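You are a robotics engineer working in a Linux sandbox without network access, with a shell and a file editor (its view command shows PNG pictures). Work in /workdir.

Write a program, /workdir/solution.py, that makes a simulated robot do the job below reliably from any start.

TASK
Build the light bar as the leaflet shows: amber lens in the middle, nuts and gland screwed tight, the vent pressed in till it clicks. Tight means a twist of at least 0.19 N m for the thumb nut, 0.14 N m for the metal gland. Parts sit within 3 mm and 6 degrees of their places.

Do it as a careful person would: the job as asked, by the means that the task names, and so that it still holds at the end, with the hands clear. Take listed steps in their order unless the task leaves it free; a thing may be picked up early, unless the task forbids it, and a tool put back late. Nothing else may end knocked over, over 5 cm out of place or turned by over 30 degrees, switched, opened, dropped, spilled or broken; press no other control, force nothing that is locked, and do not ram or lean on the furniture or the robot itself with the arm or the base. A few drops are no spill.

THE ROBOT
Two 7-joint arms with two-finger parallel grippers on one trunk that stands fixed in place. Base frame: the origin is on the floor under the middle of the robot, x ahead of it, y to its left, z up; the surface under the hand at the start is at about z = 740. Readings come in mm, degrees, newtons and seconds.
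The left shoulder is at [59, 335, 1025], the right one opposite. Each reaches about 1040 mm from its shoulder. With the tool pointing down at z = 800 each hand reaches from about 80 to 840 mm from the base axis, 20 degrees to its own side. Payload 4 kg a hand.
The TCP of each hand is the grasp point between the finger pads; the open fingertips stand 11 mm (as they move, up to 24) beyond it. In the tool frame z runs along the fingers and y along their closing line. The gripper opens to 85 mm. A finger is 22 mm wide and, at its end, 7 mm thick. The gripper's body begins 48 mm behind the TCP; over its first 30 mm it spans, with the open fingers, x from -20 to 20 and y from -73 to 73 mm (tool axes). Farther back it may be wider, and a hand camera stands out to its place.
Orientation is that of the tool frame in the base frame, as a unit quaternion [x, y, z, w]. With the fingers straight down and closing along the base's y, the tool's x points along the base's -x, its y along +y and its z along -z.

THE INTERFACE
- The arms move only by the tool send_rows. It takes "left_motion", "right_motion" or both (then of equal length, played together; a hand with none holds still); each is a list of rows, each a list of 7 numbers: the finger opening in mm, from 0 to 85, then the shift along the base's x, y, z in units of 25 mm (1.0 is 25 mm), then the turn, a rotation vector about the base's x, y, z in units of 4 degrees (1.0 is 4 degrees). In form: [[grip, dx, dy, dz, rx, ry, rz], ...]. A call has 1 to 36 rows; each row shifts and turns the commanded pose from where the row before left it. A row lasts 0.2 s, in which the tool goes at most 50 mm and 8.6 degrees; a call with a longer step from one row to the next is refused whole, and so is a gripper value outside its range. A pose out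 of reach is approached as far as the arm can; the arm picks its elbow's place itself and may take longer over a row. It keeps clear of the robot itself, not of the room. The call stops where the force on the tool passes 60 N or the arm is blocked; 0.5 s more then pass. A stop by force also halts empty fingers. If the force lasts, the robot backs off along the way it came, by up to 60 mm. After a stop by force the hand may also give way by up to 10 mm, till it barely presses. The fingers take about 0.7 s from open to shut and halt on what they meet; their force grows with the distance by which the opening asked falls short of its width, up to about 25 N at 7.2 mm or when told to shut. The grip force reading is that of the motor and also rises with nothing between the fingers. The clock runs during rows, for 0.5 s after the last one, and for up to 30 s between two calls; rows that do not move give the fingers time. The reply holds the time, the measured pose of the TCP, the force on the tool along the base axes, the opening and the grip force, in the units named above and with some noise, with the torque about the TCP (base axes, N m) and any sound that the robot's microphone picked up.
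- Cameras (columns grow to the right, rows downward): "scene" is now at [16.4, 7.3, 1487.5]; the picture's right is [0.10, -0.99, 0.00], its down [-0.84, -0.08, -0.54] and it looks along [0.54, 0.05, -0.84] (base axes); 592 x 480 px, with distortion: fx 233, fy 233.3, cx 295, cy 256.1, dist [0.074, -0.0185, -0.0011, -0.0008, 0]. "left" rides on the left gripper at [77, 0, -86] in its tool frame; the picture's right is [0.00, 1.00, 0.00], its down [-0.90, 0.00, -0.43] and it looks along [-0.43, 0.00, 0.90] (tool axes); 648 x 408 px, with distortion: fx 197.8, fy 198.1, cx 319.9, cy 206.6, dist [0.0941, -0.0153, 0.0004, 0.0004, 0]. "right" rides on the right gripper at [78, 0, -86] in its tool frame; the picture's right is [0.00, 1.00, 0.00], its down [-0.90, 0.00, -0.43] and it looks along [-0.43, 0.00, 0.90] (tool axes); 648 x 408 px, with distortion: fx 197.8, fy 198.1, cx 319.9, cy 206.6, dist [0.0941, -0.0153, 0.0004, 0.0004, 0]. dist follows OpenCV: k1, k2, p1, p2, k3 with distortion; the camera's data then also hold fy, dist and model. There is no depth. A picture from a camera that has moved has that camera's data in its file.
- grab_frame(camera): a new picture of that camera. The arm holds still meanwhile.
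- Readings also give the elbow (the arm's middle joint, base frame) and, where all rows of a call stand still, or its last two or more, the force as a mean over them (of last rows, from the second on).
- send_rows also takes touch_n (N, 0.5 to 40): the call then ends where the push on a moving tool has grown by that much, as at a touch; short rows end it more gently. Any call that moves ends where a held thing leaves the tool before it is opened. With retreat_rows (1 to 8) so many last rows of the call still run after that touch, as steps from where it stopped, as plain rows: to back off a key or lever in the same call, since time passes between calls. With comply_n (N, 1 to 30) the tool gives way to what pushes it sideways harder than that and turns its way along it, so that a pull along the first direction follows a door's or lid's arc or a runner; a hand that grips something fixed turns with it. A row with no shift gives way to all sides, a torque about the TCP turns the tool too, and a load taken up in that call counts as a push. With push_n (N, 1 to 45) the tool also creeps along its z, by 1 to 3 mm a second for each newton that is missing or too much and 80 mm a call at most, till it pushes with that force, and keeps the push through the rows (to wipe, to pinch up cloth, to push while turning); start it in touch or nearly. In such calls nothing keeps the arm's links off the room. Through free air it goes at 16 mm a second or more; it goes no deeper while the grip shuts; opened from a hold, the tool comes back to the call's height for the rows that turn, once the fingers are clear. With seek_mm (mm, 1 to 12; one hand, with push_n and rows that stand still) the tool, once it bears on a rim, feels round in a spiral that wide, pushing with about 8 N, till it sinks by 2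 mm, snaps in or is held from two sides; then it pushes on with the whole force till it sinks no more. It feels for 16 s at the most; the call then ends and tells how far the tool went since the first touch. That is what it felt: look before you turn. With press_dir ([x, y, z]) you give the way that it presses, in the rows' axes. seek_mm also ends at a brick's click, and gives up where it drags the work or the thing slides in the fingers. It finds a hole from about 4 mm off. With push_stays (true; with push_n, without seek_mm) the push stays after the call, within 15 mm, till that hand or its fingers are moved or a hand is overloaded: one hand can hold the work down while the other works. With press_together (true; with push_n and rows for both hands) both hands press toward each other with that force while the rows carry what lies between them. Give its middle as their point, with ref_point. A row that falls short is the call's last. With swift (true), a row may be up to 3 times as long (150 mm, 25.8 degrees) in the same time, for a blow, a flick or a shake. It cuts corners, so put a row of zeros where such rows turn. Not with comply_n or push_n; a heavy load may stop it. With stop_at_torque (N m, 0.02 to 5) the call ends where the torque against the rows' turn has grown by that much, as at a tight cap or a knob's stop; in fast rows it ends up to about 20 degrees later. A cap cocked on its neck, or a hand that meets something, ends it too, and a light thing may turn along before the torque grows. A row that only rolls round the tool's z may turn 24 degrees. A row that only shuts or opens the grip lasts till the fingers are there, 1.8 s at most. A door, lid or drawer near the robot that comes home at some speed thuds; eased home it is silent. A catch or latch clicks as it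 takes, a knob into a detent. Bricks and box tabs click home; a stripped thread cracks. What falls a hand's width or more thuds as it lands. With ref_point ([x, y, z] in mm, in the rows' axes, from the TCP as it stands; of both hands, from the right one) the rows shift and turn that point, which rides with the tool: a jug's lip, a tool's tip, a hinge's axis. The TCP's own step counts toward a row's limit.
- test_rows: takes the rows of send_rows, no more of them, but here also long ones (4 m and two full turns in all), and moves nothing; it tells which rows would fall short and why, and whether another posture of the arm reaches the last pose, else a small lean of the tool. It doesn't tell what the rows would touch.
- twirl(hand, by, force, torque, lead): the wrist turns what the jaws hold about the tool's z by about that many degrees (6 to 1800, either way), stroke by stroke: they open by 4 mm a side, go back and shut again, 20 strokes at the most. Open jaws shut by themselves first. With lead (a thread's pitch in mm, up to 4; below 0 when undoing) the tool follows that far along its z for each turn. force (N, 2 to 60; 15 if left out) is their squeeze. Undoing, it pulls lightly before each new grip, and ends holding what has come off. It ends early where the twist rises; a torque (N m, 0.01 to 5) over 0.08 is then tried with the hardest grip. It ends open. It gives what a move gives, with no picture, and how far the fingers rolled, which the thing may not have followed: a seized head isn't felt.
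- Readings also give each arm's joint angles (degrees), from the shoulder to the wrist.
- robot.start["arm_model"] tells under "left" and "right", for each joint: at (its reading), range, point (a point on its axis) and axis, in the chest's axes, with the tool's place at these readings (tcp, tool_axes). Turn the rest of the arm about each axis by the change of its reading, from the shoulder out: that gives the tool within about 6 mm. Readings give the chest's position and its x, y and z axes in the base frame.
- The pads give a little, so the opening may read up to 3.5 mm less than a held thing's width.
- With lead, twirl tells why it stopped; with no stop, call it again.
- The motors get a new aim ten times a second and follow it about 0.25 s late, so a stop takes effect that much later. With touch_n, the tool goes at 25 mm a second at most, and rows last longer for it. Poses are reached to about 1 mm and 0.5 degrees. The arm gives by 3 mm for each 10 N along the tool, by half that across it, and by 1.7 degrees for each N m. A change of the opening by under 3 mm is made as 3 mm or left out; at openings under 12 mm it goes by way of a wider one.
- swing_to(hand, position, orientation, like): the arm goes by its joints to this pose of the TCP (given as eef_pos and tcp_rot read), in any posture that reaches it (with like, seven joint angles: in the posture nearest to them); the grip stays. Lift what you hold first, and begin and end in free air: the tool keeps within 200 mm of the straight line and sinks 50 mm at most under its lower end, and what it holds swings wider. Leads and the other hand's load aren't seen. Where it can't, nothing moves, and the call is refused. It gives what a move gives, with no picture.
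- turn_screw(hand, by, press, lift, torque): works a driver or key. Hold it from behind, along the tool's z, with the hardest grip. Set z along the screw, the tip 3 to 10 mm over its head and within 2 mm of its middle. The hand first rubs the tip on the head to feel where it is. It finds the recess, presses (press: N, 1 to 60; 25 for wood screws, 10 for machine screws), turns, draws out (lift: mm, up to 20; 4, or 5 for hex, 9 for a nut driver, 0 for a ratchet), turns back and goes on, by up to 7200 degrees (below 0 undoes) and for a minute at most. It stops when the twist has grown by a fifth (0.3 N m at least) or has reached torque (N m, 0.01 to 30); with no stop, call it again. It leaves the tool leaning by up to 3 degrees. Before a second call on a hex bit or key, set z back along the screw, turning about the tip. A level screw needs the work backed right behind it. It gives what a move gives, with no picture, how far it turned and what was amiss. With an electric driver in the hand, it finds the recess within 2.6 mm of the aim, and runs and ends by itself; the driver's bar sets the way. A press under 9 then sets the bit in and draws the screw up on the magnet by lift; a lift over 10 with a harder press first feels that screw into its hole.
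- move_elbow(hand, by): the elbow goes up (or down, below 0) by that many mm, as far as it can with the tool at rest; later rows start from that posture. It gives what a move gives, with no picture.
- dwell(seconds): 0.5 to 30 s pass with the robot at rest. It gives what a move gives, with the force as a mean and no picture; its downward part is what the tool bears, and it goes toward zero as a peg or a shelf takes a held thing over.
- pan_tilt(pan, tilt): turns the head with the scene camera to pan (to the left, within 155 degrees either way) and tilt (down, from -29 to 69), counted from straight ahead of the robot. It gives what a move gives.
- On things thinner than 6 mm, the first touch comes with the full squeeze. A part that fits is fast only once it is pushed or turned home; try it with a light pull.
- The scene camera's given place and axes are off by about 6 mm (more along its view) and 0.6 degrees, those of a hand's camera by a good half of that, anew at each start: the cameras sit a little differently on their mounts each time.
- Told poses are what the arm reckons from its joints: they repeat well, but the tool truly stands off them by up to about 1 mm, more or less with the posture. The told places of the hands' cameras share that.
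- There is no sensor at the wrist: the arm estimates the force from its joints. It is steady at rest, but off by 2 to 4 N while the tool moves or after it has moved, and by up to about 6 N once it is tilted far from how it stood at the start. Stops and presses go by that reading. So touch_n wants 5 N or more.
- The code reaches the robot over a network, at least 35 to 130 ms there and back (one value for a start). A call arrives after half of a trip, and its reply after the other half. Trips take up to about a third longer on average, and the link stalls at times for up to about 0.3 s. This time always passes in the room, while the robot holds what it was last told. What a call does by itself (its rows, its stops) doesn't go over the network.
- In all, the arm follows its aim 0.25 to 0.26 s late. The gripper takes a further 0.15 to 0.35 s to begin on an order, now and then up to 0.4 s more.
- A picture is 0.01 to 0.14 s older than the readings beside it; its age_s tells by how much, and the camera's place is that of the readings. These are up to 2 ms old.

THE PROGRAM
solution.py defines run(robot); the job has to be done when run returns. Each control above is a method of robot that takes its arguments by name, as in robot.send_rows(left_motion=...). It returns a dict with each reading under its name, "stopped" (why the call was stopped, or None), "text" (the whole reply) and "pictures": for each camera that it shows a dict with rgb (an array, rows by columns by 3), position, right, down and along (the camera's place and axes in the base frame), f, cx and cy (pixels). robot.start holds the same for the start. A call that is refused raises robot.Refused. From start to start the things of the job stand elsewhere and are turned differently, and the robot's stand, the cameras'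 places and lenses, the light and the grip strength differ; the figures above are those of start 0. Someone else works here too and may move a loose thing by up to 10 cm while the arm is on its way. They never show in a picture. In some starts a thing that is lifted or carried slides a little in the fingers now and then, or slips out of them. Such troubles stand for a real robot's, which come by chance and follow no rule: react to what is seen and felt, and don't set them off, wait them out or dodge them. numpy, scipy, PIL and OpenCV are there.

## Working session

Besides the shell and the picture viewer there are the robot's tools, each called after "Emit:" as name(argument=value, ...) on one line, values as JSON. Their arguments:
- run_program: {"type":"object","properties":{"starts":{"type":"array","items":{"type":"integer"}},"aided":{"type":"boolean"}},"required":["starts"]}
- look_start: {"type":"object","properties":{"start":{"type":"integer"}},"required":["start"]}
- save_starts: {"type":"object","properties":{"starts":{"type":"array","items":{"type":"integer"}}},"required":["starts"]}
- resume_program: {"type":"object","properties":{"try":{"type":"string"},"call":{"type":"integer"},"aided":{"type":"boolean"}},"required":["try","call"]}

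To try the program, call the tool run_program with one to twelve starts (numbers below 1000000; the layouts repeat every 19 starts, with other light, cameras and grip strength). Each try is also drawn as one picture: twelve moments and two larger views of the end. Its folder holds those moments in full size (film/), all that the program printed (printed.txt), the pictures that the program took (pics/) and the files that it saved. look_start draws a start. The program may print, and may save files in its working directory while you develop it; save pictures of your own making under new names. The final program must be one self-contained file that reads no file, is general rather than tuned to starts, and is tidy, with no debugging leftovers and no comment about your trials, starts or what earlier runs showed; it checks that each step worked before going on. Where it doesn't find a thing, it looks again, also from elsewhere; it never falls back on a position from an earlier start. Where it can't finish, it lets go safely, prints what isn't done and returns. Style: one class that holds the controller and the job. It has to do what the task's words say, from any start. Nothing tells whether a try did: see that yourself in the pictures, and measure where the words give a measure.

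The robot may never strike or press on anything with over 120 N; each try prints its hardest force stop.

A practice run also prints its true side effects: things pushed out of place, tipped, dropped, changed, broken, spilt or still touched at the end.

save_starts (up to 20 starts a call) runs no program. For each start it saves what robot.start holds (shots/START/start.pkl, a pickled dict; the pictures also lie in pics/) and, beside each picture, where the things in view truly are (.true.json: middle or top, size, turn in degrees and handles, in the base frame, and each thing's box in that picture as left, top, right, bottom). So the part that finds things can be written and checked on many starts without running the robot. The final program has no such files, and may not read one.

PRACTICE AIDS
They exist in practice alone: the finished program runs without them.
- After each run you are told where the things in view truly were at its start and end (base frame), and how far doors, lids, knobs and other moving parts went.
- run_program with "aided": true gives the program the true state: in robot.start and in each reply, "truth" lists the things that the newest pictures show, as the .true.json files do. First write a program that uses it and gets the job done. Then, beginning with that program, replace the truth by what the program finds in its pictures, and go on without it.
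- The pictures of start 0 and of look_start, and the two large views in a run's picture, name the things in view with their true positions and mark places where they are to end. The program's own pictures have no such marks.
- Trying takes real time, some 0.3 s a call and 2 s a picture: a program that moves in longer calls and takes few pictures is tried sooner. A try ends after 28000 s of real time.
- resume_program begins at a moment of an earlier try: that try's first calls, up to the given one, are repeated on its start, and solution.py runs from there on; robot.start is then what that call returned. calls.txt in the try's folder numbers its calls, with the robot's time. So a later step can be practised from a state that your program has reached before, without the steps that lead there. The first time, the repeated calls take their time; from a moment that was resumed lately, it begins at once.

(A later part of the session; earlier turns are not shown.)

View /workdir/tmp/a.png

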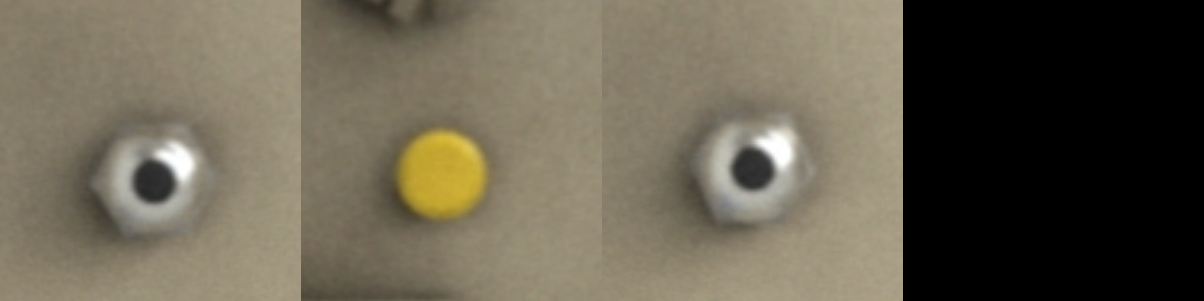

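```bash
cd /workdir; grep -v "^  z" runs/024_start0/printed.txt | cut -c1-330 | tail -14; cat dev/old/e14.py | tail -12; grep -v "^  z" runs/025_start0/printed.txt | cut -c1-330 | tail -14;  cat dev/old/e15.py | tail -12; cat dev/old/exp.py | head -70
```

```text
4 895 [553.0, -133.0, 776.0] -149.0 0 base [([539.0, 15.0, 759.0], -92.0)] w 35.2 [ 552.9 -133.5  796.7] -91.9 ['fingers rolled: 120.0', 'strokes: 2']
5 908 [553.0, -133.0, 776.0] 91.0 0 base [([539.0, 15.0, 759.0], -92.0)] w 35.2 [ 553.  -133.6  796.1] -91.6 ['fingers rolled: 120.0', 'strokes: 2']
6 920 [553.0, -133.0, 775.0] -28.0 0 base [([539.0, 15.0, 759.0], -92.0)] w 35.2 [ 552.9 -134.2  796.1] -92.4 ['fingers rolled: 120.0', 'strokes: 2']
7 932 [553.0, -133.0, 775.0] -148.0 0 base [([539.0, 15.0, 759.0], -92.0)] w 35.2 [ 553.2 -133.9  795.5] -91.9 ['fingers rolled: 120.0', 'strokes: 2']
8 951 [553.0, -133.0, 774.0] 99.0 0 base [([539.0, 15.0, 759.0], -92.0)] w 36.0 [ 553.  -133.4  795.7] -65.1 ['fingers rolled: 81.0', 'strokes: 3', 'stopped: the twist at the wrist rose to the torque asked for']
Traceback (most recent call last):
  File "solution.py", line 241, in run
    b.look(h,'s%d'%i); t=b.truth('gland')[0]; Bt=b.truth('base')
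                         ~~~~~~~~~~~~~~~~^^^
IndexError: list index out of range
                rows.append([12.,*map(float,(p1-p0)/25),*map(float,angles(R1@R0.T)/4)]); p0,R0=p1,R1
            o=robot.test_rows(right_motion=rows); print({k:v for k,v in o.items() if not k.startswith(('left','right','chest','head','truth','text','pictures'))}, [l for l in o['text'].split('\n') if not l.startswith(('left_','right_','clock','chest','head'))])
        for foot,yaw in (([450,-330,T],-20),([650,-330,T],0),([900,-330,T],0),([600,-330,T],-60)):
            R2=tool(yaw,60); p2=np.array(foot)+[0,0,21.5]+R2@R.T@(p-cross)
            test((p2+[0,0,80],tool(yaw)),(p2+[0,0,30],R2),(p2,R2))
        test((np.array([900,100,800]),tool(-90)))
        R2=tool(0,60); foot=np.array([660,-340,T]); p2=foot+[0,0,21.5]+R2@R.T@(p-cross)
        b.move(h,p2+[0,0,80],tool(0,0)); b.move(h,p2+[0,0,30],R2,hold=1); b.look(h,'turned'); b.tr('gland'); b.brief(h,'turned'); print(b.err(h),b.st[h+'_joint angles'])
        b.move(h,p2-[0,0,4],R2,touch_n=6); b.brief(h,'set'); print(b.pos(h)-p2); b.look(h,'set'); b.tr('gland')
        b.grip(h,40); b.move(h,b.pos(h)-R2[:,2]*40+[0,0,10]); b.look(h,'free'); b.tr('gland')
        b.move(h,b.pos(h)+[0,0,50]); R=tool(0); b.move(h,foot-77*R[:,0]+[0,0,85],R,hold=1); b.look(h,'above'); b.tr('gland')
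    finally: b.dump()
hole [537.05  15.5  763.  ] 1.0
   truth []
   truth []
   truth []
0.2 953 [([596.0, -235.0, 752.0], 103.0)] base [([540.0, 15.0, 759.0], -92.0)] w 0.0 28.0 ['fingers rolled: 0.0', 'strokes: 0', 'stopped: the jaws are shut, and hold nothing']
0.2 962 [([596.0, -235.0, 752.0], 103.0)] base [([540.0, 15.0, 759.0], -92.0)] w 0.0 28.1 ['fingers rolled: 0.0', 'strokes: 0', 'stopped: the jaws are shut, and hold nothing']
0.3 972 [([596.0, -235.0, 752.0], 103.0)] base [([540.0, 15.0, 759.0], -92.0)] w 0.0 28.0 ['fingers rolled: 0.0', 'strokes: 0', 'stopped: the jaws are shut, and hold nothing']
0.3 982 [([596.0, -235.0, 752.0], 103.0)] base [([540.0, 15.0, 759.0], -92.0)] w 0.0 28.1 ['fingers rolled: 0.0', 'strokes: 0', 'stopped: the jaws are shut, and hold nothing']
0.4 991 [([596.0, -235.0, 752.0], 103.0)] base [([540.0, 15.0, 759.0], -92.0)] w 0.0 28.2 ['fingers rolled: 0.0', 'strokes: 0', 'stopped: the jaws are shut, and hold nothing']
0.4 1001 [([596.0, -235.0, 752.0], 103.0)] base [([540.0, 15.0, 759.0], -92.0)] w 0.0 28.4 ['fingers rolled: 0.0', 'strokes: 0', 'stopped: the jaws are shut, and hold nothing']
0.6 1010 [([596.0, -235.0, 752.0], 103.0)] base [([540.0, 15.0, 759.0], -92.0)] w 0.0 28.0 ['fingers rolled: 0.0', 'strokes: 0', 'stopped: the jaws are shut, and hold nothing']
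0.6 1020 [([596.0, -235.0, 752.0], 103.0)] base [([540.0, 15.0, 759.0], -92.0)] w 0.0 28.0 ['fingers rolled: 0.0', 'strokes: 0', 'stopped: the jaws are shut, and hold nothing']
1 1029 [([596.0, -235.0, 752.0], 103.0)] base [([540.0, 15.0, 759.0], -92.0)] w 0.0 27.9 ['fingers rolled: 0.0', 'strokes: 0', 'stopped: the jaws are shut, and hold nothing']
1 1039 [([596.0, -235.0, 752.0], 103.0)] base [([540.0, 15.0, 759.0], -92.0)] w 0.0 28.1 ['fingers rolled: 0.0', 'strokes: 0', 'stopped: the jaws are shut, and hold nothing']
            if b.st[h+'_force'][2]-f0>5: break
        b.look(h,'down'); b.tr('gland'); c=b.pos(h)
        b.grip(h,38); b.look(h,'let go'); b.tr('gland')
        n=0
        for i in range(20):
            b.move(h,[c[0],c[1],b.pos(h)[2]],tool(by+120),gain=1,ang=8)
            o=b.call('twirl',hand=h,by=120,force=15,torque=.2,lead=1.5); ex=b.extra(); b.sync(h); b.opening[h]=b.st[h+'_grip_width']
            b.look(h,'s%d'%i); t=b.truth('gland')[0]; Bt=b.truth('base')
            print(i,round(b.st['clock']),t['centre'],t['yaw'],t['tilt'],'base',[(x['centre'],x['yaw']) for x in Bt],'w',b.st[h+'_grip_width'],b.pos(h),round(heading(b.rot(h)),1),ex)
            if o['stopped']: n+=1
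            if n>1: break
    finally: b.dump()
import pickle
class X:
    def __init__(s,robot):
        s.r=robot; s.st=dict(robot.start); s.log=[]; s.last={"text":"left","stopped":None}
        s.opening={h:min(85.,s.st[h+'_grip_width']) for h in SHOULDER}
        s.aim={h:(s.pos(h),s.rot(h)) for h in SHOULDER}
        s.mount={'left':np.array([3.06,.56,-1.76,-.21,.32,.03]),'right':np.array([-.94,5.54,1.91,.17,.09,-.04])}
    def call(s,name,**k):
        o=getattr(s.r,name)(**k); s.st.update(o); s.last=o; return o
    def pos(s,h): return np.array(s.st[h+'_eef_pos'],float)
    def rot(s,h): return Rotation.from_quat(s.st[h+'_tcp_rot']).as_matrix()
    def az(s,h,p): return np.degrees(np.arctan2(p[1]-SHOULDER[h][1],p[0]-SHOULDER[h][0]))
    def sync(s,h): s.aim[h]=(s.pos(h),s.rot(h))
    def move(s,h,p=None,R=None,grip=None,step=40,ang=8,hold=0,gain=0,**k):
        if grip is not None: s.opening[h]=grip
        p0,R0=s.aim[h]
        p=p0 if p is None else np.array(p,float); R=R0 if R is None else R
        p0=p0+gain*(s.pos(h)-p0); R0=spin(gain*angles(s.rot(h)@R0.T))@R0
        dy=wrap(heading(R)-heading(R0))
        j=s.st[h+'_joint angles'][6]*(-1 if h=='left' else 1)+dy-(s.az(h,p)-s.az(h,p0))
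        if abs(j)>185: dy-=360*np.sign(j)
        w=angles(rz(-dy)@R@R0.T); d=p-p0
        n=int(max(1,np.ceil(np.linalg.norm(d)/step),np.ceil((np.linalg.norm(w)+abs(dy))/ang)))
        Rs=[rz(dy*i/n)@spin(w*i/n) for i in range(n+1)]
        g=float(s.opening[h])
        rows=[[g,*map(float,d/n/25),*map(float,angles(Rs[i+1]@Rs[i].T)/4)] for i in range(n)]+[[g,0,0,0,0,0,0]]*hold
        s.aim[h]=(p,R)
        for i in range(0,len(rows),36):
            o=s.call('send_rows',**{h+'_motion':rows[i:i+36]},**k)
            if o['stopped']:
                if 'as much as was asked' not in o['stopped']: print('STOP',o['stopped'])
                s.sync(h); break
        return o
    def err(s,h): return np.r_[s.pos(h)-s.aim[h][0],angles(s.rot(h)@s.aim[h][1].T)].round(2)
    def still(s,h,n=3,**k): return s.call('send_rows',**{h+'_motion':[[float(s.opening[h]),0,0,0,0,0,0]]*n},**k)
    def grip(s,h,g): s.opening[h]=g; return s.still(h,1)
    def look(s,h,tag=''):
        p=s.call('grab_frame',camera=h)['pictures'][h]
        u,_,vt=np.linalg.svd(np.array([p['right'],p['down'],p['along']]))
        v=Item(rgb=p['rgb'].astype(np.float32),pos=np.array(p['position']),rot=u@vt,f=p['f'],fy=p['fy'],cx=p['cx'],cy=p['cy'],dist=p['dist'],fingers=None)
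        v=remount(v,s.mount[h])
        s.log.append(dict(tag=tag,cam=h,view={**vars(v),'rgb':p['rgb']},st={k:x for k,x in s.st.items() if k not in('pictures','arm_model')}))
        return v
    def brief(s,h,tag=''):
        t=s.st; print(tag,t[h+'_eef_pos'],'F',t[h+'_force'],'T',t[h+'_wrist_torque'],'w',t[h+'_grip_width'],t[h+'_grip_force'],s.extra())
    def extra(s): return [l for l in s.last['text'].split('\n') if not l.startswith(('left','right','clock','chest','head','stopped in row'))] or ''
    def truth(s,name): return [t for t in s.st['truth'] if name in t['name']]
    def tr(s,name): print('   truth',[(t['centre'],t['yaw'],t['tilt']) for t in s.truth(name)])
    def dump(s): pickle.dump(s.log,open('log.pkl','wb'))
np.set_printoptions(suppress=True,linewidth=170,precision=2)
```

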